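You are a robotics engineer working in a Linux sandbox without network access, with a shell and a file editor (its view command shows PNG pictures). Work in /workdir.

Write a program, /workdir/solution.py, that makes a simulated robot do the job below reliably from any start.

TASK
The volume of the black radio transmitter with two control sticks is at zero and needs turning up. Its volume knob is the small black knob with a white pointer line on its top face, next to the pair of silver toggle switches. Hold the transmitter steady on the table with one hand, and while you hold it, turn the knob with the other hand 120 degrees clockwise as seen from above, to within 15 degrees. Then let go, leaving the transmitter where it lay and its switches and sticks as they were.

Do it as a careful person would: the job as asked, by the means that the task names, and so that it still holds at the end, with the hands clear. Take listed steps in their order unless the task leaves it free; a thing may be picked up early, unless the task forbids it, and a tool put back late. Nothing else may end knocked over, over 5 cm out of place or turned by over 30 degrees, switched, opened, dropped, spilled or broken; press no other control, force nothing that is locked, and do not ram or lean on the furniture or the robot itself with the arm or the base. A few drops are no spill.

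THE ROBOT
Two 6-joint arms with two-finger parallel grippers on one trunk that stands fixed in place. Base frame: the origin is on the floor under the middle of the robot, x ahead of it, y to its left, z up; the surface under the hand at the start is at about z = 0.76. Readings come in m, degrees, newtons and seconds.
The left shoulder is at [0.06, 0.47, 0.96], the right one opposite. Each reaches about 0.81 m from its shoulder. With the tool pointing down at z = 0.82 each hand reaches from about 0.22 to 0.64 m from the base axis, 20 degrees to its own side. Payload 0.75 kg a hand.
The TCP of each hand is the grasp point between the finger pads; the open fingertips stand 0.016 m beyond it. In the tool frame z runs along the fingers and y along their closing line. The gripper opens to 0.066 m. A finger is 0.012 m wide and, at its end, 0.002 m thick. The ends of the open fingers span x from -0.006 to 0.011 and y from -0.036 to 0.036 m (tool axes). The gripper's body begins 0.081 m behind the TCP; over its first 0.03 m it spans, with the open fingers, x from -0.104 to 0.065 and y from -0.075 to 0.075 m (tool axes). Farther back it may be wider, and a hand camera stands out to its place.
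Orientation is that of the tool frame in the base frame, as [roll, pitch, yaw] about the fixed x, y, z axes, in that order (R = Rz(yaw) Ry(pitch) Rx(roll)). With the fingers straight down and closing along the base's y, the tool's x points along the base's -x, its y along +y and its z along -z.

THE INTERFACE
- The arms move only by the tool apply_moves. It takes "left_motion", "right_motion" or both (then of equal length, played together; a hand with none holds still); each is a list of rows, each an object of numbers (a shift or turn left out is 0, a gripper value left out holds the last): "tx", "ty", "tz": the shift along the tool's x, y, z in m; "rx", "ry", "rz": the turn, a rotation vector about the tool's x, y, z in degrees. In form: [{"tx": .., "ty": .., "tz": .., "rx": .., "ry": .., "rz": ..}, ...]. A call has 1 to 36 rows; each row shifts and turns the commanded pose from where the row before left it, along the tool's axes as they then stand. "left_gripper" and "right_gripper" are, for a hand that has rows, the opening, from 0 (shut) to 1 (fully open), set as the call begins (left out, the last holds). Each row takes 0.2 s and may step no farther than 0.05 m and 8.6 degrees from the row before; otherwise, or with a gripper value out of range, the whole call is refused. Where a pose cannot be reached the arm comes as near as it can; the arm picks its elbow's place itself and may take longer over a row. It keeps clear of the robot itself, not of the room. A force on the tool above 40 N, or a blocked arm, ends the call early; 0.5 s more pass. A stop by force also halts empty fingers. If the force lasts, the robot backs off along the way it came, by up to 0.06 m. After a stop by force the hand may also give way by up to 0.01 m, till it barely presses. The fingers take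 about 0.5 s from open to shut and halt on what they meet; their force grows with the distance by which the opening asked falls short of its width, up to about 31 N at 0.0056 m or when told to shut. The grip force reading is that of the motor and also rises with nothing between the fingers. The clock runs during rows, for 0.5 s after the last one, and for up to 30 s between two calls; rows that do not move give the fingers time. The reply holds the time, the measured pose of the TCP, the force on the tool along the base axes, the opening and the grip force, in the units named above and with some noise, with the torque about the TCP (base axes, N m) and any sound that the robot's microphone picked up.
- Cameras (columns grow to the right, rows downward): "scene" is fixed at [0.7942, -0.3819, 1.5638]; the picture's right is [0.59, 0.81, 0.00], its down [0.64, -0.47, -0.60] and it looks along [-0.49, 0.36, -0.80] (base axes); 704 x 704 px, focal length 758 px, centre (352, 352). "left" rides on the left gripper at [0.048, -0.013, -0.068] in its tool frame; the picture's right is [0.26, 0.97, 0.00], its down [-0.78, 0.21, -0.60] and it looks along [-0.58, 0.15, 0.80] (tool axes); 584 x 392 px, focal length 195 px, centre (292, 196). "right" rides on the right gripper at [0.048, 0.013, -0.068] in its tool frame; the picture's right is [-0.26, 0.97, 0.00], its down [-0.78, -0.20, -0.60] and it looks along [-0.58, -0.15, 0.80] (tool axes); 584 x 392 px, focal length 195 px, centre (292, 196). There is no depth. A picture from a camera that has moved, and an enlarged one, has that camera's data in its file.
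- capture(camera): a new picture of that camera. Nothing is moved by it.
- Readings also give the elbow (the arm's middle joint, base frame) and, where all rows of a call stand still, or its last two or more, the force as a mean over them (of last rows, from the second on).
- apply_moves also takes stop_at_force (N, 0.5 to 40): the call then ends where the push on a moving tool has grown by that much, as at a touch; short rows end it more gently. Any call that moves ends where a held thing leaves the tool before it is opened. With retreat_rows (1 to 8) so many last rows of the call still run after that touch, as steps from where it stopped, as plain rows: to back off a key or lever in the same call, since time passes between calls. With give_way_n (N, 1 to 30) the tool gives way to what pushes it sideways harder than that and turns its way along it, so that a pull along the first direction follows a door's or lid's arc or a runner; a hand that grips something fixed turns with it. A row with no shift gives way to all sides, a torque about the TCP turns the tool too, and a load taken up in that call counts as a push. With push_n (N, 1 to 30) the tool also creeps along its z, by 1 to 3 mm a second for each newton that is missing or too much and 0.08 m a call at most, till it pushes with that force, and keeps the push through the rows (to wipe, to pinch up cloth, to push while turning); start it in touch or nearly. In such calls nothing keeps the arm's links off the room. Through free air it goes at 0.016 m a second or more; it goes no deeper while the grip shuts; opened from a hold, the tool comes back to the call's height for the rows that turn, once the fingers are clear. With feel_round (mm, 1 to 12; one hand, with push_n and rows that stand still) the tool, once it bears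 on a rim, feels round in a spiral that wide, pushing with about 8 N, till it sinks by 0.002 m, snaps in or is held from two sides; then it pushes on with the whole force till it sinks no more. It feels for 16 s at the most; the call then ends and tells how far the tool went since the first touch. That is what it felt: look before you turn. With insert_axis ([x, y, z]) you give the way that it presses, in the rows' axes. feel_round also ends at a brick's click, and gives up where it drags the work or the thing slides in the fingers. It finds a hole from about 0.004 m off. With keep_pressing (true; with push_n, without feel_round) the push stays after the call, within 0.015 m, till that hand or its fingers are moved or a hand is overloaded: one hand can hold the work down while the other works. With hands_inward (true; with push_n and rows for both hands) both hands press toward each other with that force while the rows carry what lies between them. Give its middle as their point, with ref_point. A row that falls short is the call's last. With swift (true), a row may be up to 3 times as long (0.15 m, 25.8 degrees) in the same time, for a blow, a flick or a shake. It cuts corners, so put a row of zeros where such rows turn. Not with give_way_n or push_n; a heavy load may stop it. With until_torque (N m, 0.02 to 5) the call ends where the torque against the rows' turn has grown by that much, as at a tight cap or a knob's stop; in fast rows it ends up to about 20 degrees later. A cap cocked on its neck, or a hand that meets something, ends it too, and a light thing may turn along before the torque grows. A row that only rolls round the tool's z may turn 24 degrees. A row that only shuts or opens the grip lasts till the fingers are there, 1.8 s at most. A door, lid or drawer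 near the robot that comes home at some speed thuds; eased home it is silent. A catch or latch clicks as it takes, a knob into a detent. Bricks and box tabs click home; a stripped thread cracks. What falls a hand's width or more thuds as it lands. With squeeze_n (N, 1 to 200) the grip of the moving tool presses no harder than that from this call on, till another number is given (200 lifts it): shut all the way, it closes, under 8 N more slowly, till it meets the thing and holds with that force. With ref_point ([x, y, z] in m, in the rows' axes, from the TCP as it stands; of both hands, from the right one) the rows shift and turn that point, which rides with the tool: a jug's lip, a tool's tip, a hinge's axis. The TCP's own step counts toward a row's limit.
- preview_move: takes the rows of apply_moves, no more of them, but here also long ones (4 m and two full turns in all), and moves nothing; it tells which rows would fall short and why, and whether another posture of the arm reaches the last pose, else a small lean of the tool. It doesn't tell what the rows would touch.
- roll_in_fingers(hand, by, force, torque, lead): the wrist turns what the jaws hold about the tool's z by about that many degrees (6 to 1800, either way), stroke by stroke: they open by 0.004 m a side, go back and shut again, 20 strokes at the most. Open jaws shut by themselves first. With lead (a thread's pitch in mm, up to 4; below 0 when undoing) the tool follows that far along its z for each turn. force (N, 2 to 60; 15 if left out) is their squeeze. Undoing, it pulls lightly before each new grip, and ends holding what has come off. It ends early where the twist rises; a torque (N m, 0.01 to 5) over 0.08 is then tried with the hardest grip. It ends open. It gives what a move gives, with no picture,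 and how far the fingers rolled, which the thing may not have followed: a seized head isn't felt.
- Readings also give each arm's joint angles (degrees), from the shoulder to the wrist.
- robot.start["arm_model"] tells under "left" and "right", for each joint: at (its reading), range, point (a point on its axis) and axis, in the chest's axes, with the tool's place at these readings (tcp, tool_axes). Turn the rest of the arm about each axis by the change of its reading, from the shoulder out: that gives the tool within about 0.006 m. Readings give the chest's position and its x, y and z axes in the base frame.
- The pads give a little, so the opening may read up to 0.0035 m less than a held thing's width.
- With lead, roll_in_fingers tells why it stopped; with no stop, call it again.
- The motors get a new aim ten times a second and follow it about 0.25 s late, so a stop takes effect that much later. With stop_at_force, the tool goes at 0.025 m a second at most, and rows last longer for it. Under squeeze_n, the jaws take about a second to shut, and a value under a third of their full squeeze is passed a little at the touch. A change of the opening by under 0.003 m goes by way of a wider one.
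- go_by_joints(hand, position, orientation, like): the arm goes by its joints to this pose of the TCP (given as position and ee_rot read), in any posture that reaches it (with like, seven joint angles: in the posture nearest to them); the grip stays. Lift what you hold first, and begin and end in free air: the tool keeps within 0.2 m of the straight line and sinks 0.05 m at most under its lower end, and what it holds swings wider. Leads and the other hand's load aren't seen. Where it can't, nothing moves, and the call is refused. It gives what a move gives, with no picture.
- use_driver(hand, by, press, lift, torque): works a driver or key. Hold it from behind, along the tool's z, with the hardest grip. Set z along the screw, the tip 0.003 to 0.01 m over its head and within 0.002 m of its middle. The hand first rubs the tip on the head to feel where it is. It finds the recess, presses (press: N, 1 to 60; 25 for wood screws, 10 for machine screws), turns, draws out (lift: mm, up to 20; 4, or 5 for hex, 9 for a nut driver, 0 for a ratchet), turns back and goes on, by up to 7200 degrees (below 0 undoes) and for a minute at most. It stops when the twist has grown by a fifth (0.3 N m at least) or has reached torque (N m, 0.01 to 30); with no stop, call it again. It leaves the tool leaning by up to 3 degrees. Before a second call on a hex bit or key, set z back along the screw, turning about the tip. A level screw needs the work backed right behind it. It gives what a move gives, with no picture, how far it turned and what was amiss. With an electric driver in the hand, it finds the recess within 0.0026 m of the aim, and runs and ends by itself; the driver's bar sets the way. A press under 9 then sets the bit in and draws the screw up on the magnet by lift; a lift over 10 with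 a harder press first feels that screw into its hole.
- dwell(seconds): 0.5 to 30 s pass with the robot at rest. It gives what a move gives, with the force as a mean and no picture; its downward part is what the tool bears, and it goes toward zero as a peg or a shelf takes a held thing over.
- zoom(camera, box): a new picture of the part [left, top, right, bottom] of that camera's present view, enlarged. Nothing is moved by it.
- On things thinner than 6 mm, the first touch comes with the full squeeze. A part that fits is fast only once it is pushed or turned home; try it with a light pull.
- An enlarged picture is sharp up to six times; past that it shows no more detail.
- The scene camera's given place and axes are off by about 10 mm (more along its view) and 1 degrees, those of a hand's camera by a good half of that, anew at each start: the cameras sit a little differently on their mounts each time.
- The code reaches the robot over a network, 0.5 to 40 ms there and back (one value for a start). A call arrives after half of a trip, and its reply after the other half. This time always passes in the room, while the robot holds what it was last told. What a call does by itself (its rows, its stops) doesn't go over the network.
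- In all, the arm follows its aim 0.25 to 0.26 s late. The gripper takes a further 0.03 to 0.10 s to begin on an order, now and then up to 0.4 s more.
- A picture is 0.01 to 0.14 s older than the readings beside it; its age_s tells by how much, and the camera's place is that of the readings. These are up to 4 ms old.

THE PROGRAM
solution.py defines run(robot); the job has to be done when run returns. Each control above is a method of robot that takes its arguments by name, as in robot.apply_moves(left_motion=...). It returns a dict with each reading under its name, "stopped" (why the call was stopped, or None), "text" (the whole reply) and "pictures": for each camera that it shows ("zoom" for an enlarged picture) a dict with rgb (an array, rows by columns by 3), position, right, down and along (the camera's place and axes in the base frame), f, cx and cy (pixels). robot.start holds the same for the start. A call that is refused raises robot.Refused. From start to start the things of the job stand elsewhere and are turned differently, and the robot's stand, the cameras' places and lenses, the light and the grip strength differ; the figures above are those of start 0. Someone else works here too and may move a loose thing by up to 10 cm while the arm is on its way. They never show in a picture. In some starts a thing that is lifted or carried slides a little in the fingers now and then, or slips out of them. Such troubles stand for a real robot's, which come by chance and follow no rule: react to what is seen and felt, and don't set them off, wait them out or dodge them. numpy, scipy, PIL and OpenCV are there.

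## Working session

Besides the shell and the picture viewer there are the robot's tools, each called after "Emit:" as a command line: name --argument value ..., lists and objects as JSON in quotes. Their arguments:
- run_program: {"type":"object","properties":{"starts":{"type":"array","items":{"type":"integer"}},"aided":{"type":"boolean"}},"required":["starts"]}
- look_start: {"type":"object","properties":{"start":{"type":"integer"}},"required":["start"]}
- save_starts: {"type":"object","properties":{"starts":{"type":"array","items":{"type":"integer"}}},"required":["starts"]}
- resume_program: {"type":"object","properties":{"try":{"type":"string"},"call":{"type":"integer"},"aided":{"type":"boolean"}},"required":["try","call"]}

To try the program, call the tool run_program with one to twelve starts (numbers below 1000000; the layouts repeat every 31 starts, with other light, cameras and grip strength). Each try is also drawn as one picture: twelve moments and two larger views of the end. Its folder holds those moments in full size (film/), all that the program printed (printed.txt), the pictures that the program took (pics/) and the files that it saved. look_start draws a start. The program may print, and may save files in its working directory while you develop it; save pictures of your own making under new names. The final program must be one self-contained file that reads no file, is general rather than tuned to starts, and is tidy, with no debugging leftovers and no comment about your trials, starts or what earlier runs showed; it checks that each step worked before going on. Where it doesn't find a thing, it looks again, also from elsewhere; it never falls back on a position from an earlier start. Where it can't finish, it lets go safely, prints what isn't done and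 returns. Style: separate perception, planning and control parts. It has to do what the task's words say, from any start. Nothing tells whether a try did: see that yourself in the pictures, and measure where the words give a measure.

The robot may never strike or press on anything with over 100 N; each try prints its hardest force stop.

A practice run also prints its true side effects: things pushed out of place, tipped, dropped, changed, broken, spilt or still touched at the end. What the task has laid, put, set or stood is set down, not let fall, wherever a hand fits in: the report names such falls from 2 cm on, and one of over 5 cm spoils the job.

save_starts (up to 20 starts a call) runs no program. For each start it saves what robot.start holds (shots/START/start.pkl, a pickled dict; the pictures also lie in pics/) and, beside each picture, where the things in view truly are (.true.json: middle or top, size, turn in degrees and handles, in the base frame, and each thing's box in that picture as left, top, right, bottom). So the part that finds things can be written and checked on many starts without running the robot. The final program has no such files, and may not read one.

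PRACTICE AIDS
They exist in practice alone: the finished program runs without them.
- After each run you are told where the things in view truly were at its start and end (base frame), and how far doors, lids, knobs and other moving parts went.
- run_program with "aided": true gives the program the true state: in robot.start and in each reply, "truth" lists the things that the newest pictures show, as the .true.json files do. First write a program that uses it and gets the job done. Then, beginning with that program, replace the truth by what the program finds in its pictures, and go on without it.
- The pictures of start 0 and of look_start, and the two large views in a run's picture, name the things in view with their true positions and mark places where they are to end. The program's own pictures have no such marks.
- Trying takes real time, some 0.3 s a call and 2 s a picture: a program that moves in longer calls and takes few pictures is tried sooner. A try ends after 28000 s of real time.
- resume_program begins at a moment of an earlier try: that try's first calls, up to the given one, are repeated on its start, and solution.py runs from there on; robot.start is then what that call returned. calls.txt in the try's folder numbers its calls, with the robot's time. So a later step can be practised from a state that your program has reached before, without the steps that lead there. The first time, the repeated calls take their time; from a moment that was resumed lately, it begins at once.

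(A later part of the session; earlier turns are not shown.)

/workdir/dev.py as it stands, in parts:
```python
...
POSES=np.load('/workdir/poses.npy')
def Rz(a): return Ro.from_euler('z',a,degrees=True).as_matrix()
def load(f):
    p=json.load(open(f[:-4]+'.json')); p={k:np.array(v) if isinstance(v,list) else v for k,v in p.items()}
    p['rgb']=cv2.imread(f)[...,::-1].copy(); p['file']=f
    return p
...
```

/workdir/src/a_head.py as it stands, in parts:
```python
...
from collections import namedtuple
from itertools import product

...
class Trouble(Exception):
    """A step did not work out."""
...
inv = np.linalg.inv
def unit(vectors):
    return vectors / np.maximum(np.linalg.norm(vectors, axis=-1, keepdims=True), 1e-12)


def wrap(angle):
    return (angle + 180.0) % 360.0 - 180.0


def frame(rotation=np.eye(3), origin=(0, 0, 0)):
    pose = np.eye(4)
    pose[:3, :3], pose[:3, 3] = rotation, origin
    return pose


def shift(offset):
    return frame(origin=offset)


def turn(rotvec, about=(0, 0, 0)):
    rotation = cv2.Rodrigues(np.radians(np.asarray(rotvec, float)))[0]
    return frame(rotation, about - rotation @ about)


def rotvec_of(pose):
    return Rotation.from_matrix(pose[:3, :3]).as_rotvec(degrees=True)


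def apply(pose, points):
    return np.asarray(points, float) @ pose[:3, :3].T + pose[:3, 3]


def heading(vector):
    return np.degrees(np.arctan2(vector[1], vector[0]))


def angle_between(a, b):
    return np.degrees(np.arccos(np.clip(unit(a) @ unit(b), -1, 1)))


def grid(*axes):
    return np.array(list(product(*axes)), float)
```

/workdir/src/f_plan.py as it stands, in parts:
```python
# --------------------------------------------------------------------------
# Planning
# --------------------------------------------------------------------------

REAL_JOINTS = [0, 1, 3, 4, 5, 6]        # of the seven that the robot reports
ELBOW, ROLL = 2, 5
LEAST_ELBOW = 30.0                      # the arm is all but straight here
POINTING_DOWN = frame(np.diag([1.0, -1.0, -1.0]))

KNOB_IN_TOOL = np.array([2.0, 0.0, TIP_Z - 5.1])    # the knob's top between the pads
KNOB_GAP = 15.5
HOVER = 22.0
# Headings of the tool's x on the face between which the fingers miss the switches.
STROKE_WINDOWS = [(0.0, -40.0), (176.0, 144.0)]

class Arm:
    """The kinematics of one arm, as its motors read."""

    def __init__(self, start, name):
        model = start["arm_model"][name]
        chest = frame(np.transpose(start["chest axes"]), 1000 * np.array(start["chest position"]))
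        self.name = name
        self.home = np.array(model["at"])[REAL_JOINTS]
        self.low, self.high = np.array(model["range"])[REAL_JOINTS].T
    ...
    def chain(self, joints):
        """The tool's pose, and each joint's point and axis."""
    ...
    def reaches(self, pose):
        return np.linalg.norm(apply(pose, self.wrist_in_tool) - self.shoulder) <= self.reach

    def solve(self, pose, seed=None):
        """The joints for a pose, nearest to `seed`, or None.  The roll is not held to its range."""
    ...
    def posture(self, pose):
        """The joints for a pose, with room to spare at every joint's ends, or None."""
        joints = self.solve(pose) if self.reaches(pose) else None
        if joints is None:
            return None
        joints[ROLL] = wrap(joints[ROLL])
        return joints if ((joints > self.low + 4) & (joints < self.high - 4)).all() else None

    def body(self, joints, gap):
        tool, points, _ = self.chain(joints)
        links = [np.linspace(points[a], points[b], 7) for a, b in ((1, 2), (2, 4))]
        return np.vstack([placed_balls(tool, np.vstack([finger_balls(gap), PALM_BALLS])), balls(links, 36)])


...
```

```bash
cd /workdir && cat clear.py && python clear.py
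```

```text
from dev import *
exec(''.join(open(f'src/{f}.py').read() for f in('a_head','b_model')))
from scipy.spatial import cKDTree
def surf(gap):
    o=[]
    for side in(-1,1):
        for b in np.arange(0,25,.5):
            c=finger_corners(side,gap,b)
            for i in range(4): o.append(c[i]+np.linspace(0,1,25)[:,None]*(c[(i+1)%4]-c[i]))
    return np.vstack(o)
u=np.linspace(0,1,20)[:,None]
obs={'arm':(np.array([-58.4,81.05,1])+u*[0,5.95,15],1.4+.9*u[:,0]),'mode':(np.array([-64.9,64.9,1])+u*[0,5.95,15],1.4+.9*u[:,0])}
obs['nut']=(np.c_[ring(NUTS[0],4.6,24),np.full(24,2.)],np.zeros(24))
h=np.array([(x,y,3.) for x in np.arange(-31,-15,.5) for y in np.arange(50,76,.5) if np.hypot(min(x+24.5,0),max(y-69,0))<6.5]); obs['house']=(h,np.full(len(h),1.5))
def tool(theta,gx,tip,lean=0,az=90):
    base=turn(Z*theta)@frame(np.diag([1.,-1,-1]))
    ax=np.cross(Z,[np.cos(np.radians(az)),np.sin(np.radians(az)),0])
    return shift([-44,76.6,tip])@turn(ax*lean)@base@shift([-gx,0,-16])
for gap,gx,tip,lean in((16,2,3.5,0),(8.5,2,3.5,0),(16,2,3.5,14)):
    t=cKDTree(surf(gap)); print('gap',gap,'gx',gx,'lean',lean)
    for th in list(range(-60,21,10))+list(range(120,201,10)):
        T=inv(tool(th,gx,tip,lean)); print('  ',th,[round(float((t.query(apply(T,p))[0]-r).min()),1) for p,r in obs.values()],end='' if th%30 else '\n')
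    print()
gap 16 gx 2 lean 0
   -60 [6.0, 3.1, 3.5, 2.7]
   -50 [7.8, 2.0, 4.9, 4.2]   -40 [9.4, 2.5, 6.3, 5.7]   -30 [9.8, 4.8, 7.8, 7.2]
   -20 [7.7, 7.1, 9.3, 8.8]   -10 [5.7, 8.9, 8.6, 7.1]   0 [4.0, 10.7, 7.1, 5.7]
   10 [2.1, 12.8, 5.7, 4.1]   20 [-0.2, 13.0, 4.3, 2.7]   120 [3.9, 3.1, 1.5, 5.1]
   130 [5.4, 2.0, 2.3, 6.8]   140 [6.9, 1.8, 3.6, 8.2]   150 [8.5, 4.0, 5.2, 9.7]
   160 [6.9, 6.4, 6.9, 11.2]   170 [4.9, 8.2, 6.2, 9.6]   180 [3.2, 10.1, 4.6, 8.2]
   190 [1.2, 12.2, 3.0, 6.5]   200 [-1.2, 12.3, 1.9, 5.1]
gap 8.5 gx 2 lean 0
   -60 [5.7, 6.6, 4.4, 4.3]
   -50 [6.8, 5.4, 5.2, 4.8]   -40 [8.1, 4.7, 6.1, 5.6]   -30 [7.9, 5.4, 6.9, 6.5]
   -20 [6.6, 7.1, 7.7, 7.4]   -10 [5.5, 8.9, 7.3, 6.5]   0 [4.0, 10.2, 6.5, 5.7]
   10 [2.2, 11.3, 5.7, 4.7]   20 [1.3, 11.4, 4.8, 4.2]   120 [4.3, 6.6, 2.4, 6.3]
   130 [5.5, 5.4, 2.6, 7.1]   140 [6.5, 4.4, 3.4, 8.1]   150 [7.1, 4.8, 4.2, 9.0]
   160 [5.8, 6.4, 5.1, 9.9]   170 [4.7, 8.2, 4.7, 9.0]   180 [3.2, 9.5, 3.8, 8.2]
   190 [1.3, 10.7, 3.0, 7.1]   200 [0.9, 10.8, 2.5, 6.2]
gap 16 gx 2 lean 14
   -60 [2.3, 5.2, 3.6, 2.8]
   -50 [4.3, 4.4, 5.1, 4.2]   -40 [6.5, 3.6, 6.5, 5.7]   -30 [8.8, 4.5, 8.0, 7.2]
   -20 [8.3, 6.8, 9.5, 8.9]   -10 [6.0, 9.0, 8.2, 7.6]   0 [3.8, 10.8, 6.7, 6.1]
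   10 [2.0, 12.6, 5.2, 4.7]   20 [0.2, 14.6, 3.7, 3.3]   120 [1.7, 5.2, 1.3, 5.3]
   130 [3.8, 4.4, 2.4, 6.8]   140 [6.0, 3.2, 3.8, 8.3]   150 [8.3, 3.7, 5.5, 9.8]
   160 [7.8, 5.8, 7.2, 11.3]   170 [5.5, 8.1, 5.9, 10.3]   180 [3.3, 9.9, 4.2, 8.8]
   190 [1.3, 11.7, 2.5, 7.4]   200 [-0.5, 13.8, 1.1, 5.9]
```

```bash
cd /workdir && cat > src/b_model.py <<'EOF'
# --------------------------------------------------------------------------
# Shapes of the transmitter and of the hands
#
# The transmitter's frame lies in the middle of its face, with x to the user's
# right, y from the handles to the switches, and z up.  Solids are arrays of
# balls (x, y, z, radius).
# --------------------------------------------------------------------------

TABLE_HEIGHT = 760.0
FACE_HEIGHT = 51.5                      # above the table
KNOB_TOP = np.array([-44.0, 76.6, 8.6])
KNOB_RADIUS = 4.75
NUTS = [(-58.4, 81.05), (-64.9, 64.9), (58.4, 67.0)]
GIMBALS = [(-58.2, 25.3), (60.2, 25.35)]
BUTTONS = [(-22.27 + 13.8 * i, -23.42) for i in range(4)]
SCREEN = (-25.16, 21.9, -11.44, 59.66)
BEZEL = (-27.7, 24.44, -13.98, 62.2)
PLATE = [(-91.5, 46.86), (-72.3, 52.5), (-64.9, 89.9), (-74.0, 86.0), (-85.5, 67.0)]
FACE = [(-81, 20), (-70, 6), (-27, 8), (-27, -31), (24, -31), (24, 8), (70, 6), (83, 20),
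        (82, 40), (72, 78), (42, 80), (36, 68), (-30, 70), (-37, 82), (-68, 82), (-84, 50)]
BARE_SPOTS = [(41.0, 58.0, 0.0)]        # flat places on the shell, away from every control
HANDLE = np.array([(66, -8, -22, 21), (77, -30, -27, 19), (82.5, -40, -29.5, 17), (85.5, -50, -32, 15.5),
                   (87.7, -60, -35, 14.5), (90, -70, -38, 12.5), (91.5, -78, -40, 10)], float)
HANDLES = [HANDLE, HANDLE * (-1, 1, 1, 1)]

FULL_GAP = 66.0
TIP_Z = 16.0                            # the fingertips, in the tool frame
TIP_FRONT, TIP_REAR, TIP_THICKNESS = 8.3, -1.4, 1.6
FRONT_SLOPE, REAR_SLOPE, OUTER_SLOPE, INNER_SLOPE = 0.203, 0.345, 0.435, 0.092
FINGER_ROOT = np.array([(21, 2, -36), (22, 30, -38), (22, 42, -52), (20, 42, -75), (-30, 0, -85), (-25, 2, -50)])

# Points on edges; seen along its tangent in a picture, an edge is bright on the left.
Edges = namedtuple("Edges", "points tangents")


def joined(parts):
    return Edges(*(np.vstack(column) for column in zip(*parts)))


def path_edges(corners, spacing, margin=0.8):
    parts = []
    for a, b in zip(corners[:-1], corners[1:]):
        length, tangent = np.linalg.norm(b - a), unit(b - a)
        inset = min(margin, length / 2)
        steps = np.linspace(inset, length - inset, max(1, round(length / spacing)))
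        parts.append((a + np.outer(steps, tangent), np.tile(tangent, (len(steps), 1))))
    return joined(parts)


def loop_edges(corners, z, spacing, bright_inside=True):
    corners = np.c_[corners, np.full(len(corners), z)][::1 if bright_inside else -1]
    return path_edges(np.vstack([corners, corners[:1]]), spacing)


def rectangle(left, right, bottom, top):
    return np.array([(left, bottom), (right, bottom), (right, top), (left, top)], float)


def ring(centre, radius, count, phase=0.0):
    angles = np.radians(phase + np.arange(count) * 360.0 / count)
    return np.asarray(centre) + radius * np.c_[np.cos(angles), np.sin(angles)]


def face_edges():
    """The lines on the transmitter's face that do not move with any control."""
    parts = [loop_edges(rectangle(*SCREEN), 4.97, 3),
             loop_edges(rectangle(*BEZEL), 4.36, 3, bright_inside=False),
             path_edges(np.c_[PLATE[:3], np.full(3, 0.44)], 1.5)]
    parts += [loop_edges(rectangle(-5.5, 5.5, -4.4, 4.4) + at, 6.14, 3) for at in BUTTONS]
    parts += [loop_edges(ring(at, 4.14, 6, 30), 2.59, 1.5) for at in NUTS]
    for at in GIMBALS:
        parts.append(loop_edges(ring(at, 21.56, 48), 0.06, 3))
        parts.append(loop_edges(ring(at, 23.92, 48), 0.0, 3, bright_inside=False))
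    return joined(parts)


def handle_edges(eye):
    """The outline of both handles against the table, as seen from a point."""
    parts = []
    for handle in HANDLES:
        centres, radii = handle[1:, :3], handle[1:, 3:]
        sight = unit(centres - eye)
        left = unit(np.cross(np.gradient(centres, axis=0), sight))
        onward = np.cross(sight[-1], left[-1])
        cap = centres[-1] + ring((0, 0), radii[-1], 12)[1:6] @ np.array([left[-1], onward])
        parts.append(path_edges(np.vstack([centres + radii * left, cap, (centres - radii * left)[::-1]]), 1.5))
    return joined(parts)


def finger_corners(side, gap, back):
    """A finger's cross-section `back` behind its tip: front outer, front inner, rear inner, rear outer."""
    front, rear = TIP_FRONT + FRONT_SLOPE * back, TIP_REAR - REAR_SLOPE * back
    inner = side * (gap / 2 + INNER_SLOPE * back)
    outer = side * (gap / 2 + TIP_THICKNESS + OUTER_SLOPE * back)
    return np.c_[[front, front, rear, rear], [outer, inner, inner, outer], np.full(4, TIP_Z - back)]


def finger_hull(side, gap):
    return np.vstack([finger_corners(side, gap, 0), (FINGER_ROOT + Y * gap / 2) * (1, side, 1)])


def finger_edges(gap):
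    """The outline of both fingertips as the hand's camera sees it."""
    parts = []
    for side in (-1, 1):
        tip, root = finger_corners(side, gap, 0), finger_corners(side, gap, 25)
        parts.append(path_edges(np.array([root[0], *tip[:3], root[2]])[::-side], 1.2))
    return joined(parts)


def balls(points, radius):
    points = np.reshape(points, (-1, 3))
    return np.c_[points, np.broadcast_to(radius, len(points))]


def placed_balls(pose, solid):
    return balls(apply(pose, solid[:, :3]), solid[:, 3])


def clearance(first, second):
    return (cdist(first[:, :3], second[:, :3]) - first[:, 3:] - second[:, 3]).min()


def fingertip_balls(gap):
    """The skin of the fingers' last 24 mm."""
    sections = [finger_corners(side, gap, back) for side in (-1, 1) for back in range(0, 25, 2)]
    return balls([np.linspace(corners, np.roll(corners, 1, axis=0), 6, endpoint=False) for corners in sections], 0.0)


@lru_cache(maxsize=None)
def hand_balls(gap):
    return np.vstack([
        balls([finger_corners(side, gap, back) for side in (-1, 1) for back in (0, 12, 25, 40, 55)], 1.0),
        balls(grid([-18, 3, 24], [-gap / 2 - 15, gap / 2 + 15], [-50, -68]), 12),   # the fingers' roots
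        balls(grid([-8, 10], np.linspace(-56, 56, 6), [-97]), 23),                  # their rail
        balls(grid([56], [-15, 15], [-80]), 15),                                    # the camera
        balls([(-85, 0, -117), (-45, 0, -120)], (32, 22)),                          # the bracket on the back
        balls(grid([0], [0], [-135, -165, -200]), 36)])                             # the wrist


FACE_EDGES = face_edges()
SHELL_BALLS = np.vstack([
    balls(grid(np.linspace(-76, 78, 12), np.linspace(10, 76, 6), [-13, -35]), 15),
    balls(grid(np.linspace(-19, 16, 4), [-25, -10], [-9, -30]), 15), *HANDLES])
SWITCH_BALLS = np.vstack([np.linspace((x, y, 1, 1.4), (x, y + 6, 16, 2.3), 9) for x, y in NUTS])
CONTROL_BALLS = np.vstack([
    SWITCH_BALLS, balls([(60.2, 25.4, 10), (60.2, 25.4, 21), (-58.2, 19, 10), (-58.2, 14, 20)], 7),
    balls([(x, y, 2) for x, y in BUTTONS] + [KNOB_TOP - 4 * Z], 7)])


EOF
sed -i 's/^from itertools import product/from functools import lru_cache\nfrom itertools import product/' src/a_head.py
python - <<'EOF'
f=open('/workdir/src/f_plan.py').read()
i=f.index('class Arm:'); j=f.index('    def body(')
arm=f[i:j]
new='''# --------------------------------------------------------------------------
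# Planning
# --------------------------------------------------------------------------

REAL_JOINTS = [0, 1, 3, 4, 5, 6]        # of the seven that the robot reports
ELBOW, WRIST_BEND, ROLL = 2, 4, 5
LEAST_ELBOW = 30.0                      # the arm is all but straight here
PLINTH_FRONT, PLINTH_TOP = 220.0, 875.0     # the plate that carries the arms
POINTING_DOWN = frame(np.diag([1.0, -1.0, -1.0]))

KNOB_GAP = 15.5                         # the fingers' opening on their way round the knob
STROKE_SPAN = 32.0
HOVER = 22.0                            # how far above its grip the turning hand lines up
STANDOFF = 50.0                         # the same for the holding hand


'''+arm.replace("        return joints if ((joints > self.low + 4) & (joints < self.high - 4)).all() else None",
"""        roomy = (joints > self.low + 6) & (joints < self.high - 6)
        return joints if roomy.all() and joints[WRIST_BEND] > 15 else None""")+'''    def within_reach(self, pose):
        """The pose, moved level toward the shoulder if it is too far away."""
        offset = apply(pose, self.wrist_in_tool) - self.shoulder
        excess = np.hypot(*offset[:2]) - np.sqrt((self.reach - 10) ** 2 - offset[2] ** 2)
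        return shift(-max(excess, 0) * unit(offset * (1, 1, 0))) @ pose

    def body(self, joints, gap):
        tool, points, _ = self.chain(joints)
        links = [np.linspace(points[a], points[b], 7) for a, b in ((1, 2), (2, 4))]
        return np.vstack([placed_balls(tool, hand_balls(gap)), balls(links, 36)])

    def swept(self, route, gap):
        """The arm's body all along a route of postures."""
        return np.vstack([self.body(joints, gap) for a, b in zip(route, route[1:]) for joints in np.linspace(a, b, 5)])


def leaning(toward, degrees):
    """The turn that tips an upright hand's wrist toward a direction."""
    return turn(unit(np.cross(Z, toward)) * degrees)


def lean_of(grip):
    return angle_between(grip[:3, 2], -Z)


def misses_plinth(solid):
    return ((solid[:, 0] - solid[:, 3] > PLINTH_FRONT) | (solid[:, 2] - solid[:, 3] > PLINTH_TOP)).all()


def lookout(arm, target, swing=0.0):
    """A high pose on the arm's own side from which its camera sees the target."""
    side = np.sign(arm.shoulder[1])
    place = np.maximum(target + (-50, 240 * side, 220), (300, -np.inf, -np.inf))
    return arm.within_reach(shift(place) @ leaning(side * Y, 25) @ turn(Z * (180 + swing)) @ POINTING_DOWN)


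def way_down(arm, pose, height):
    """The postures on the way to a pose: `height` above it, and in it; or None."""
    low = arm.posture(pose)
    high = None if low is None else arm.solve(arm.within_reach(shift(Z * height) @ pose), low)
    return None if high is None or abs(high[ROLL]) > arm.high[ROLL] - 2 else [high, low]


def knob_grip(lean, tool_heading):
    """The tool's pose on the knob, in the transmitter's frame."""
    tip_height = 3.3 + 5 * np.sin(np.radians(np.linalg.norm(rotvec_of(lean))))
    return (shift((*KNOB_TOP[:2], tip_height)) @ lean @ turn(Z * tool_heading)
            @ POINTING_DOWN @ shift((-1.5, 0, -TIP_Z)))


def knob_lean(arm, face):
    """The least lean of the hand that brings the knob within the arm's reach, or None."""
    toward = apply(inv(face), arm.shoulder) - KNOB_TOP
    for degrees in np.arange(0, 30.1, 0.5):
        lean = leaning(toward, degrees)
        if arm.reaches(face @ knob_grip(lean, 0) @ shift(-Z * HOVER)):
            return lean
    return None


# The turning hand rolls within STROKE_SPAN about the heading `middle`.
Stroke = namedtuple("Stroke", "lean middle route cost")


def stroke_options(arm, face):
    """For the camera on either side of the knob, the stroke that keeps farthest from the switches."""
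    lean, fingers = knob_lean(arm, face), fingertip_balls(KNOB_GAP)
    for centre, poorer_view in [(-17, 0), (163, 6)] if lean is not None else []:
        options = []
        for middle in range(centre - 15, centre + 16, 3):
            grips = [knob_grip(lean, middle + part * STROKE_SPAN) for part in (0.5, 0, -0.5)]
            room = min(clearance(placed_balls(grip, fingers), SWITCH_BALLS) for grip in grips)
            route = way_down(arm, face @ grips[0] @ shift(-Z * HOVER), 80) if room > 2 else None
            ends = [arm.posture(face @ grip) for grip in grips[::2]] if route else [None]
            if all(joints is not None and abs(joints[ROLL] - route[0][ROLL]) < 90 for joints in ends):
                cost = lean_of(grips[0]) ** 2 / 6 + 6 * (4 - room) + poorer_view
                options.append(Stroke(lean, middle, route + ends, cost))
        yield from sorted(options, key=lambda stroke: stroke.cost)[:1]


# The holding hand comes in `gap` wide and ends with `width` between its fingers.
Hold = namedtuple("Hold", "grip gap width cost")


def pinches():
    """Grips across either handle."""
    for handle, at, pitch, bank, flip in product(HANDLES, (2, 3, 4), range(-60, 61, 10), range(-50, 51, 10), (0, 180)):
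        along, width = handle[at - 1, :3] - handle[at + 1, :3], 2 * handle[at, 3]
        grip = (shift(handle[at, :3]) @ turn(Z * heading(along)) @ turn(X * bank) @ turn(Y * pitch)
                @ turn(Z * flip) @ POINTING_DOWN @ shift((-3, 0, 6 - TIP_Z)))
        yield Hold(grip, width + 18, width, lean_of(grip) / 5 + abs(bank) / 5)


def presses():
    """Shut fingertips set on a bare spot of the shell."""
    for spot, lean, toward, roll in product(BARE_SPOTS, (10, 20, 30, 40), ring((0, 0), 1, 12), range(0, 360, 30)):
        grip = shift(spot) @ leaning((*toward, 0), lean) @ turn(Z * roll) @ POINTING_DOWN @ shift((-3.5, 0, -TIP_Z))
        lowest = apply(grip, finger_corners(1, 0, 0))[:, 2].min()
        yield Hold(shift(Z * (spot[2] - lowest)) @ grip, 0.0, 0.0, 35 + lean / 3)


@lru_cache(maxsize=None)
def all_holds():
    """The holds that keep the hand off the table, the shell and the controls, best first."""
    holds = []
    for hold in (*pinches(), *presses()):
        hand = placed_balls(hold.grip, hand_balls(hold.gap))
        off_table = (hand[:, 2] - hand[:, 3]).min() + FACE_HEIGHT
        off_shell = clearance(hand, SHELL_BALLS) if hold.width else np.inf
        room = min(off_table + 2, off_shell + 3, clearance(hand, CONTROL_BALLS) - 3)
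        if room > 5:
            holds.append(hold._replace(cost=hold.cost + 2 * max(0, 11 - room)))
    return sorted(holds, key=lambda hold: hold.cost)


def hold_route(arm, face, hold):
    """The postures on the way into a hold, or None."""
    last = arm.posture(face @ hold.grip)
    route = None if last is None else way_down(arm, face @ hold.grip @ shift(-Z * STANDOFF), 100)
    fits = route and abs(route[1] - last).max() < 40 and misses_plinth(arm.body(last, hold.gap))
    return route + [last] if fits else None


Plan = namedtuple("Plan", "turner holder stroke hold hold_route cost")


def plan_job(arms, face, postures):
    """Which hand turns and which holds, and how, starting from these postures."""
    best = None
    for turner, holder in (arms, arms[::-1]):
        waiting = turner.body(postures[turner.name], FULL_GAP)
        for stroke in stroke_options(turner, face):
            turning = turner.swept([postures[turner.name], *stroke.route], KNOB_GAP)
            for hold in all_holds():
                if best and stroke.cost + hold.cost >= best.cost:
                    break
                route = hold_route(holder, face, hold)
                room = clearance(turning, holder.body(route[-1], hold.gap)) if route else 0
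                cost = stroke.cost + hold.cost + max(0, 50 - room) / 2
                if (room > 15 and (not best or cost < best.cost)
                        and clearance(waiting, holder.swept([postures[holder.name], *route], hold.gap)) > 25):
                    best = Plan(turner.name, holder.name, stroke, hold, route, cost)
    if best is None:
        raise Trouble("the hands cannot reach both the knob and a place to hold the transmitter")
    return best


'''
open('/workdir/src/f_plan.py','w').write(new)
EOF
cat > t_plan.py <<'EOF'
from dev import *
import time,sys
exec(''.join(open(f'src/{f}.py').read() for f in('a_head','b_model','f_plan')))
t=time.time();print(len(all_holds()),time.time()-t)
for i in map(int,sys.argv[1:]):
    s=pickle.load(open(f'shots/{i}/start.pkl','rb')); arms=[Arm(s,h) for h in('left','right')]
    P=POSES[i%31]; TX=frame(Rz(P[2]),[P[0]*1000,P[1]*1000,811.5]); t=time.time()
    post={a.name:a.posture(lookout(a,TX[:3,3])) for a in arms}
    try: p=plan_job(arms,TX,post)
    except Trouble as e: print(i,e); continue
    a=arms[p.turner=='right']; b=arms[p.turner!='right']; g=p.hold.grip
    room=clearance(a.swept([post[a.name],*p.stroke.route],KNOB_GAP),b.body(p.hold_route[-1],p.hold.gap))
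    print(i,round(P[2]),p.turner,'lean',round(lean_of(knob_grip(p.stroke.lean,0))),p.stroke.middle,round(p.stroke.cost),'| hold',g[:3,3].round(),'lean',round(lean_of(g)),'az',round(heading(-g[:3,2])),'xh',round(heading(g[:3,0])),'cost',round(p.hold.cost),p.hold_route[-1].round(),'room',round(room),round(time.time()-t,1),flush=True)
EOF
export OMP_NUM_THREADS=1; (python t_plan.py $(seq 0 15) > /tmp/a.txt 2>&1 & python t_plan.py $(seq 16 30) > /tmp/b.txt 2>&1; wait); cat /tmp/a.txt /tmp/b.txt
```

```text
579 2.417034149169922
0 the hands cannot reach both the knob and a place to hold the transmitter
1 the hands cannot reach both the knob and a place to hold the transmitter
2 115 right lean 0 -17 -3 | hold [ 88. -63. -25.] lean 0 az -180 xh 103 cost 0 [41. 37. 89.  0. 54. 79.] room 62 6.4
3 39 left lean 0 -17 -3 | hold [-89. -67. -28.] lean 30 az -103 xh 77 cost 8 [33. 46. 79. 36. 57. 77.] room 59 1.7
4 61 left lean 0 -17 -3 | hold [-89. -66. -27.] lean 20 az -103 xh 77 cost 5 [34. 62. 42. 20. 81. 72.] room 45 1.7
5 28 left lean 0 -17 -3 | hold [-89. -67. -28.] lean 30 az -103 xh 77 cost 8 [ 35.  31. 108.  48.  40.  73.] room 59 2.1
6 80 left lean 13 178 45 | hold [-90. -52. -23.] lean 20 az 165 xh 75 cost 18 [32. 62. 41. 13. 60. 52.] room 43 1.3
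7 158 right lean 0 -17 -3 | hold [ 88. -63. -25.] lean 0 az -180 xh 103 cost 0 [ 48.  41.  82.   0.  57. 129.] room 62 1.1
8 58 left lean 0 -17 -3 | hold [-89. -57. -25.] lean 31 az -121 xh 81 cost 13 [35. 60. 50. 34. 69. 67.] room 49 1.7
9 the hands cannot reach both the knob and a place to hold the transmitter
10 123 right lean 1 -17 -3 | hold [ 88. -63. -25.] lean 0 az -180 xh 103 cost 0 [36. 59. 45.  0. 75. 81.] room 64 0.8
11 124 right lean 0 -17 -3 | hold [ 88. -63. -25.] lean 0 az -180 xh 103 cost 0 [44. 49. 66.  0. 65. 91.] room 62 1.0
12 99 right lean 0 -17 -3 | hold [ 88. -63. -25.] lean 0 az -180 xh 103 cost 0 [40. 53. 58.  0. 69. 62.] room 62 1.8
13 70 left lean 0 -17 -3 | hold [-89. -66. -27.] lean 20 az -103 xh 77 cost 5 [39. 60. 48. 19. 80. 67.] room 45 1.1
14 152 right lean 4 -17 -2 | hold [ 88. -63. -25.] lean 0 az -180 xh 103 cost 0 [ 41.  40.  84.   0.  56. 115.] room 66 1.0
15 the hands cannot reach both the knob and a place to hold the transmitter
579 2.2803680896759033
16 the hands cannot reach both the knob and a place to hold the transmitter
17 36 left lean 7 -17 3 | hold [-89. -65. -26.] lean 10 az -103 xh 77 cost 2 [32. 33. 97. 13. 49. 90.] room 49 1.4
18 the hands cannot reach both the knob and a place to hold the transmitter
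19 57 left lean 3 -17 -3 | hold [-89. -66. -27.] lean 20 az -103 xh 77 cost 5 [30. 52. 63. 20. 71. 68.] room 51 1.8
20 84 left lean 0 -17 -3 | hold [-88. -56. -24.] lean 22 az -130 xh 79 cost 11 [36. 64. 39. 22. 81. 51.] room 35 2.6
21 70 left lean 4 -17 -4 | hold [-88. -45. -22.] lean 28 az -156 xh 74 cost 18 [31. 63. 42. 28. 64. 61.] room 35 1.6
22 125 right lean 11 -32 22 | hold [ 85. -42. -20.] lean 10 az 23 xh 113 cost 8 [35. 54. 55. -1. 61. 93.] room 64 1.0
23 148 right lean 0 -17 -3 | hold [ 88. -63. -25.] lean 0 az -180 xh 103 cost 0 [ 52.  48.  67.   0.  64. 123.] room 62 1.1
24 19 left lean 9 -17 16 | hold [-89. -65. -26.] lean 10 az -103 xh 77 cost 2 [ 35.  53.  59.  10.  64. 115.] room 49 0.9
25 44 left lean 0 -17 -3 | hold [-89. -67. -28.] lean 30 az -103 xh 77 cost 8 [31. 61. 47. 31. 74. 80.] room 59 1.5
26 the hands cannot reach both the knob and a place to hold the transmitter
27 the hands cannot reach both the knob and a place to hold the transmitter
28 22 left lean 0 -17 -3 | hold [-89. -67. -28.] lean 30 az -103 xh 77 cost 8 [ 40.  32. 108.  50.  34.  81.] room 59 2.0
29 134 right lean 0 -17 -3 | hold [ 88. -63. -25.] lean 0 az -180 xh 103 cost 0 [40. 40. 84.  0. 56. 97.] room 62 1.2
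30 64 left lean 1 -17 -4 | hold [-88. -63. -25.] lean 0 az -180 xh 77 cost 0 [38. 62. 40.  0. 78. 77.] room 33 1.6
```

```bash
cd /workdir && cat > t_why.py <<'EOF'
from dev import *
import time,sys
exec(''.join(open(f'src/{f}.py').read() for f in('a_head','b_model','f_plan')))
H=all_holds(); print(sum(h.width==0 for h in H))
for i in map(int,sys.argv[1:]):
    s=pickle.load(open(f'shots/{i}/start.pkl','rb')); arms=[Arm(s,h) for h in('left','right')]
    P=POSES[i%31]; TX=frame(Rz(P[2]),[P[0]*1000,P[1]*1000,811.5])
    post={a.name:a.posture(lookout(a,TX[:3,3])) for a in arms}
    for a,b in(arms,arms[::-1]):
        L=knob_lean(a,TX)
        if L is None: print(i,a.name,'no reach'); continue
        fingers=fingertip_balls(KNOB_GAP)
        rooms=[(m,round(min(clearance(placed_balls(knob_grip(L,m+p*32),fingers),SWITCH_BALLS) for p in(.5,0,-.5)),1),(lambda j:None if j is None else round(wrap(j[5])))(a.solve(TX@knob_grip(L,m)))) for m in(-32,-23,-17,-11,-2,148,157,163,169,178)]
        S=list(stroke_options(a,TX)); R=[(h,hold_route(b,TX,h)) for h in H]; R=[(h,r) for h,r in R if r]
        print(i,a.name,'lean',round(lean_of(knob_grip(L,0))),'az',round(heading(L[:3,2])),[(m,float(r),j) for m,r,j in rooms],'holds',len(R),sum(h.width==0 for h,r in R))
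        for st in S:
            T=a.swept([post[a.name],*st.route],KNOB_GAP)
            c=[clearance(T,b.body(r[-1],h.gap)) for h,r in R]
            if c: k=int(np.argmax(c)); print('    ',st.middle,'best room',round(c[k]),R[k][0].width,round(clearance(a.body(post[a.name],66),b.swept([post[b.name],*R[k][1]],50))))
EOF
export OMP_NUM_THREADS=1; (python t_why.py 0 1 9 15 > /tmp/a.txt 2>&1 & python t_why.py 16 18 26 27 6 > /tmp/b.txt 2>&1; wait); cat /tmp/a.txt /tmp/b.txt
```

```text
284
0 left lean 18 az 58 [(-32, 7.1, -90), (-23, 7.4, -81), (-17, 7.0, -75), (-11, 6.0, -69), (-2, 4.5, -60), (148, 5.2, 90), (157, 6.1, 99), (163, 5.0, 105), (169, 4.0, 111), (178, 2.5, 120)] holds 99 70
0 right lean 0 az 0 [(-32, 2.3, -172), (-23, 3.2, 179), (-17, 4.6, 173), (-11, 3.6, 167), (-2, 1.6, 158), (148, 1.8, 8), (157, 1.6, -1), (163, 2.7, -7), (169, 1.7, -13), (178, -0.1, -22)] holds 27 27
     163 best room -23 0.0 235
1 left lean 0 az 0 [(-32, 2.3, 28), (-23, 3.2, 37), (-17, 4.6, 43), (-11, 3.6, 48), (-2, 1.6, 57), (148, 1.8, -152), (157, 1.6, -143), (163, 2.7, -137), (169, 1.7, -131), (178, -0.1, -122)] holds 3 3
     -17 best room -23 0.0 291
     163 best room -23 0.0 291
1 right lean 28 az 45 [(-32, 8.6, None), (-23, 10.1, None), (-17, 9.2, None), (-11, 8.3, None), (-2, 6.9, None), (148, 6.3, -103), (157, 7.1, -112), (163, 6.1, -118), (169, 5.3, -124), (178, 4.0, -133)] holds 394 255
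9 left lean 0 az 0 [(-32, 2.3, -20), (-23, 3.2, -11), (-17, 4.6, -5), (-11, 3.6, 1), (-2, 1.6, 10), (148, 1.8, 160), (157, 1.6, 169), (163, 2.7, 175), (169, 1.7, -179), (178, -0.1, -170)] holds 11 11
     -17 best room -37 0.0 247
9 right lean 23 az 88 [(-32, 4.0, 119), (-23, 5.8, 110), (-17, 5.4, 104), (-11, 4.2, 98), (-2, 2.7, 89), (148, 2.4, -60), (157, 4.4, -69), (163, 4.0, -75), (169, 2.7, -81), (178, 0.9, -90)] holds 431 244
15 left lean 0 az 0 [(-32, 2.3, -95), (-23, 3.2, -86), (-17, 4.6, -80), (-11, 3.6, -74), (-2, 1.6, -65), (148, 1.8, 85), (157, 1.6, 94), (163, 2.7, 100), (169, 1.7, 106), (178, -0.1, 115)] holds 0 0
15 right no reach
284
16 left lean 11 az 101 [(-32, 3.5, -132), (-23, 3.3, -123), (-17, 3.9, -117), (-11, 2.9, -111), (-2, 1.5, -102), (148, 2.7, 47), (157, 2.4, 56), (163, 2.3, 62), (169, 1.3, 68), (178, -0.3, 77)] holds 81 0
16 right lean 17 az -167 [(-32, -1.0, -135), (-23, -0.9, -144), (-17, 0.3, -150), (-11, -0.3, -156), (-2, -2.0, -165), (148, -1.3, 45), (157, -1.5, 36), (163, -1.0, 30), (169, -2.2, 24), (178, -1.4, 15)] holds 34 34
18 left lean 0 az 0 [(-32, 2.3, -27), (-23, 3.2, -18), (-17, 4.6, -12), (-11, 3.6, -6), (-2, 1.6, 3), (148, 1.8, 153), (157, 1.6, 162), (163, 2.7, 168), (169, 1.7, 174), (178, -0.1, -177)] holds 33 33
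     -17 best room -36 0.0 166
18 right lean 11 az 102 [(-32, 3.4, 134), (-23, 3.2, 125), (-17, 3.8, 119), (-11, 2.8, 113), (-2, 1.4, 104), (148, 2.6, -46), (157, 2.3, -55), (163, 2.2, -61), (169, 1.2, -67), (178, -0.4, -76)] holds 422 236
26 left lean 0 az 0 [(-32, 2.3, -103), (-23, 3.2, -94), (-17, 4.6, -88), (-11, 3.6, -82), (-2, 1.6, -73), (148, 1.8, 76), (157, 1.6, 85), (163, 2.7, 91), (169, 1.7, 97), (178, -0.1, 106)] holds 0 0
26 right no reach
27 left lean 29 az 38 [(-32, 9.6, None), (-23, 10.7, None), (-17, 9.9, None), (-11, 9.0, None), (-2, 7.4, None), (148, 6.7, None), (157, 7.1, 119), (163, 6.2, 125), (169, 5.4, 131), (178, 4.1, 140)] holds 55 55
27 right lean 2 az 129 [(-32, 2.1, 161), (-23, 2.7, 152), (-17, 4.0, 146), (-11, 3.1, 140), (-2, 1.3, 131), (148, 1.8, -19), (157, 1.2, -28), (163, 2.2, -34), (169, 1.3, -40), (178, -0.5, -49)] holds 3 3
     -17 best room -24 0.0 181
6 left lean 13 az 49 [(-32, 6.4, -81), (-23, 6.7, -72), (-17, 6.8, -66), (-11, 5.8, -60), (-2, 4.3, -51), (148, 5.8, 99), (157, 5.4, 108), (163, 4.8, 114), (169, 3.8, 120), (178, 2.2, 129)] holds 76 67
     178 best room 43 31.0 280
6 right lean 2 az 147 [(-32, 1.9, 179), (-23, 2.7, 170), (-17, 4.0, 164), (-11, 3.1, 158), (-2, 1.2, 149), (148, 1.6, -1), (157, 1.2, -10), (163, 2.2, -16), (169, 1.3, -22), (178, -0.6, -31)] holds 53 53
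```

```bash
cd /workdir && python - <<'EOF'
f=open('src/f_plan.py').read()
i=f.index('def knob_grip(')
f=f[:i]+'''def knob_grip(lean, tool_heading):
    """The tool's pose on the knob, in the transmitter's frame."""
    tip_height = 3.3 + 2 * np.hypot(*lean[:2, 2])
    return (shift((*KNOB_TOP[:2], tip_height)) @ lean @ turn(Z * tool_heading)
            @ POINTING_DOWN @ shift((-1.5, 0, -TIP_Z)))


def knob_lean(arm, face):
    """The least lean of the hand that brings the knob within the arm's reach, or None."""
    toward = apply(inv(face), arm.shoulder) - KNOB_TOP
    for degrees in np.arange(0, 32.1, 0.5):
        lean = leaning(toward, degrees)
        grip = face @ knob_grip(lean, heading(toward) + 180)
        if arm.reaches(grip) and arm.reaches(grip @ shift(-Z * HOVER)):
            return lean
    return None


# The turning hand rolls within STROKE_SPAN about the heading `middle`.
Stroke = namedtuple("Stroke", "lean middle route cost")


def stroke_options(arm, face):
    """For the camera on either side of the knob, the best stroke that keeps off the switches."""
    lean, fingers = knob_lean(arm, face), fingertip_balls(KNOB_GAP)
    for centre, poorer_view in [(-17, 0), (163, 6)] if lean is not None else []:
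        options = []
        for middle in range(centre - 60, centre + 61, 3):
            grips = [knob_grip(lean, middle + part * STROKE_SPAN) for part in (0.5, 0, -0.5)]
            room = min(clearance(placed_balls(grip, fingers), SWITCH_BALLS) for grip in grips)
            route = way_down(arm, face @ grips[0] @ shift(-Z * HOVER), 80) if room > 2 else None
            ends = [arm.posture(face @ grip) for grip in grips[::2]] if route else [None]
            if all(joints is not None and abs(joints[ROLL] - route[0][ROLL]) < 90 for joints in ends):
                askew = np.degrees(max(abs(grip[2, 1]) for grip in grips))
                cost = lean_of(grips[0]) + askew ** 2 / 8 + 6 * max(0, 4.5 - room) + poorer_view
                options.append(Stroke(lean, middle, route + ends, cost))
        yield from sorted(options, key=lambda stroke: stroke.cost)[:1]


# The holding hand comes in `gap` wide and ends with `width` between its fingers.
Hold = namedtuple("Hold", "grip gap width cost")


def pinches():
    """Grips across either handle."""
    for handle, at, pitch, bank, flip in product(HANDLES, (2, 3, 4), range(-60, 61, 10), range(-30, 31, 10), (0, 180)):
        along, width = handle[at - 1, :3] - handle[at + 1, :3], 2 * handle[at, 3]
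        grip = (shift(handle[at, :3]) @ turn(Z * heading(along)) @ turn(X * bank) @ turn(Y * pitch)
                @ turn(Z * flip) @ POINTING_DOWN @ shift((-3, 0, 6 - TIP_Z)))
        yield Hold(grip, width + 18, width, lean_of(grip) / 5 + abs(bank) / 5)


def presses(shoulder):
    """Shut fingertips set on a bare spot of the shell."""
    for spot, lean, swerve, roll in product(BARE_SPOTS, range(5, 56, 5), (0, -20, 20), range(0, 360, 30)):
        toward = apply(turn(Z * swerve), shoulder - spot)
        grip = shift(spot) @ leaning(toward, lean) @ turn(Z * roll) @ POINTING_DOWN @ shift((-3.5, 0, -TIP_Z))
        tips = apply(grip, np.vstack([finger_corners(side, 0, 0) for side in (-1, 1)]))
        yield Hold(shift(spot - tips[tips[:, 2].argmin()]) @ grip, 0.0, 0.0, 30 + lean / 3)


def hold_options(arm, face):
    """The holds within the arm's reach that keep the hand off the table, the shell and the controls."""
    for hold in (*pinches(), *presses(apply(inv(face), arm.shoulder))):
        if arm.reaches(face @ hold.grip):
            hand = placed_balls(hold.grip, hand_balls(hold.gap))
            off_table = (hand[:, 2] - hand[:, 3]).min() + FACE_HEIGHT
            off_shell = clearance(hand[hand[:, 3] > (0 if hold.width else 1)], SHELL_BALLS)
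            room = min(off_table + 2, off_shell + 3, clearance(hand, CONTROL_BALLS) - 3)
            if room > 5 and misses_plinth(placed_balls(face, hand)):
                yield hold._replace(cost=hold.cost + 2 * max(0, 11 - room))


def hold_route(arm, face, hold):
    """The postures on the way into a hold, or None."""
    last = arm.posture(face @ hold.grip)
    route = None if last is None else way_down(arm, face @ hold.grip @ shift(-Z * STANDOFF), 100)
    return route + [last] if route and abs(route[1] - last).max() < 40 else None


Plan = namedtuple("Plan", "turner holder stroke hold hold_route cost")


def plan_job(arms, face, postures):
    """Which hand turns and which holds, and how, starting from these postures."""
    best = None
    choices = [(stroke, *pair) for pair in (arms, arms[::-1]) for stroke in stroke_options(pair[0], face)]
    for stroke, turner, holder in sorted(choices, key=lambda choice: choice[0].cost):
        waiting = turner.body(postures[turner.name], FULL_GAP)
        turning = turner.swept([postures[turner.name], *stroke.route], KNOB_GAP)
        for hold in sorted(hold_options(holder, face), key=lambda hold: hold.cost):
            if best and stroke.cost + hold.cost >= best.cost:
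                break
            room = clearance(turning, placed_balls(face @ hold.grip, hand_balls(hold.gap)))
            cost = stroke.cost + hold.cost + max(0, 50 - room) / 2
            route = hold_route(holder, face, hold) if room > 15 and (not best or cost < best.cost) else None
            if (route and clearance(turning, holder.body(route[-1], hold.gap)) > 15
                    and clearance(waiting, holder.swept([postures[holder.name], *route], hold.gap)) > 25):
                best = Plan(turner.name, holder.name, stroke, hold, route, cost)
    if best is None:
        raise Trouble("the hands cannot reach both the knob and a place to hold the transmitter")
    return best


'''
open('src/f_plan.py','w').write(f)
b=open('src/b_model.py').read()
b=b.replace("BARE_SPOTS = [(41.0, 58.0, 0.0)]        # flat places on the shell, away from every control\n","")
b=b.replace("HANDLES = [HANDLE, HANDLE * (-1, 1, 1, 1)]\n","HANDLES = [HANDLE, HANDLE * (-1, 1, 1, 1)]\nBARE_SPOTS = np.array([(41, 58, 0), (74, 52, 0), (77, -30, -8), (-77, -30, -8), (85.5, -50, -16.5), (-85.5, -50, -16.5)])\n")
open('src/b_model.py','w').write(b)
EOF
sed -i '/all_holds/d' t_plan.py; sed -i "s/'cost',round(p.hold.cost)/'w',p.hold.width,'cost',round(p.hold.cost)/" t_plan.py
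export OMP_NUM_THREADS=1; (python t_plan.py 0 1 9 15 6 2 3 4 5 > /tmp/a.txt 2>&1 & python t_plan.py 16 18 26 27 20 21 22 24 > /tmp/b.txt 2>&1; wait); cat /tmp/a.txt /tmp/b.txt
```

```text
0 70 right lean 0 -56 9 | hold [ 87. -29.   7.] lean 40 az 51 xh 125 w 0.0 cost 43 [34. 63. 41. 24. 41. 30.] room 47 9.0
1 -164 left lean 0 -17 0 | hold [83. 57. 15.] lean 40 az 74 xh 153 w 0.0 cost 47 [  66.   45.   75.   35.   27. -127.] room 18 9.4
9 148 left lean 0 -17 0 | hold [84. 61. 12.] lean 55 az 77 xh 157 w 0.0 cost 55 [ 72.  58.  59. -63.  25.   4.] room 26 7.2
15 73 left lean 0 -17 0 | hold [-97. -49.  -5.] lean 50 az -177 xh 91 w 0.0 cost 47 [50. 58. 59. 52. 25. 27.] room 49 7.7
6 80 left lean 13 175 48 | hold [-90. -52. -23.] lean 20 az 165 xh 75 w 31.0 cost 18 [32. 62. 41. 13. 60. 52.] room 43 5.0
2 115 right lean 0 -17 0 | hold [ 88. -63. -25.] lean 0 az -180 xh 103 w 29.0 cost 0 [41. 37. 89.  0. 54. 79.] room 62 20.6
3 39 left lean 0 -17 0 | hold [-89. -67. -28.] lean 30 az -103 xh 77 w 29.0 cost 8 [33. 46. 79. 36. 57. 77.] room 59 8.0
4 61 left lean 0 -17 0 | hold [-89. -66. -27.] lean 20 az -103 xh 77 w 29.0 cost 5 [34. 62. 42. 20. 81. 72.] room 45 10.2
5 28 left lean 0 -17 0 | hold [-89. -67. -28.] lean 30 az -103 xh 77 w 29.0 cost 8 [ 35.  31. 108.  48.  40.  73.] room 59 11.4
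16 the hands cannot reach both the knob and a place to hold the transmitter
18 135 right lean 11 -35 29 | hold [ 88. -63. -25.] lean 0 az -180 xh 103 w 29.0 cost 0 [ 31.  28. 107.   0.  45.  89.] room 80 12.2
26 68 left lean 0 -17 0 | hold [-97. -50.  -5.] lean 50 az -174 xh -3 w 0.0 cost 47 [ 49.  62.  50.  45.  28. 128.] room 52 7.4
27 92 right lean 2 -23 13 | hold [ 80. -30.  10.] lean 35 az 31 xh 30 w 0.0 cost 42 [ 33.  62.  39.  19.  47. -34.] room 50 7.7
20 84 right lean 0 -56 9 | hold [ 88. -63. -25.] lean 0 az -180 xh 103 w 29.0 cost 0 [39. 58. 47.  0. 74. 46.] room 62 17.6
21 70 left lean 3 169 25 | hold [-88. -45. -22.] lean 28 az -156 xh 74 w 34.0 cost 18 [31. 63. 42. 28. 64. 61.] room 34 4.0
22 125 right lean 11 -35 28 | hold [ 85. -42. -20.] lean 10 az 23 xh 113 w 34.0 cost 8 [35. 54. 55. -1. 61. 93.] room 63 7.3
24 the hands cannot reach both the knob and a place to hold the transmitter
```

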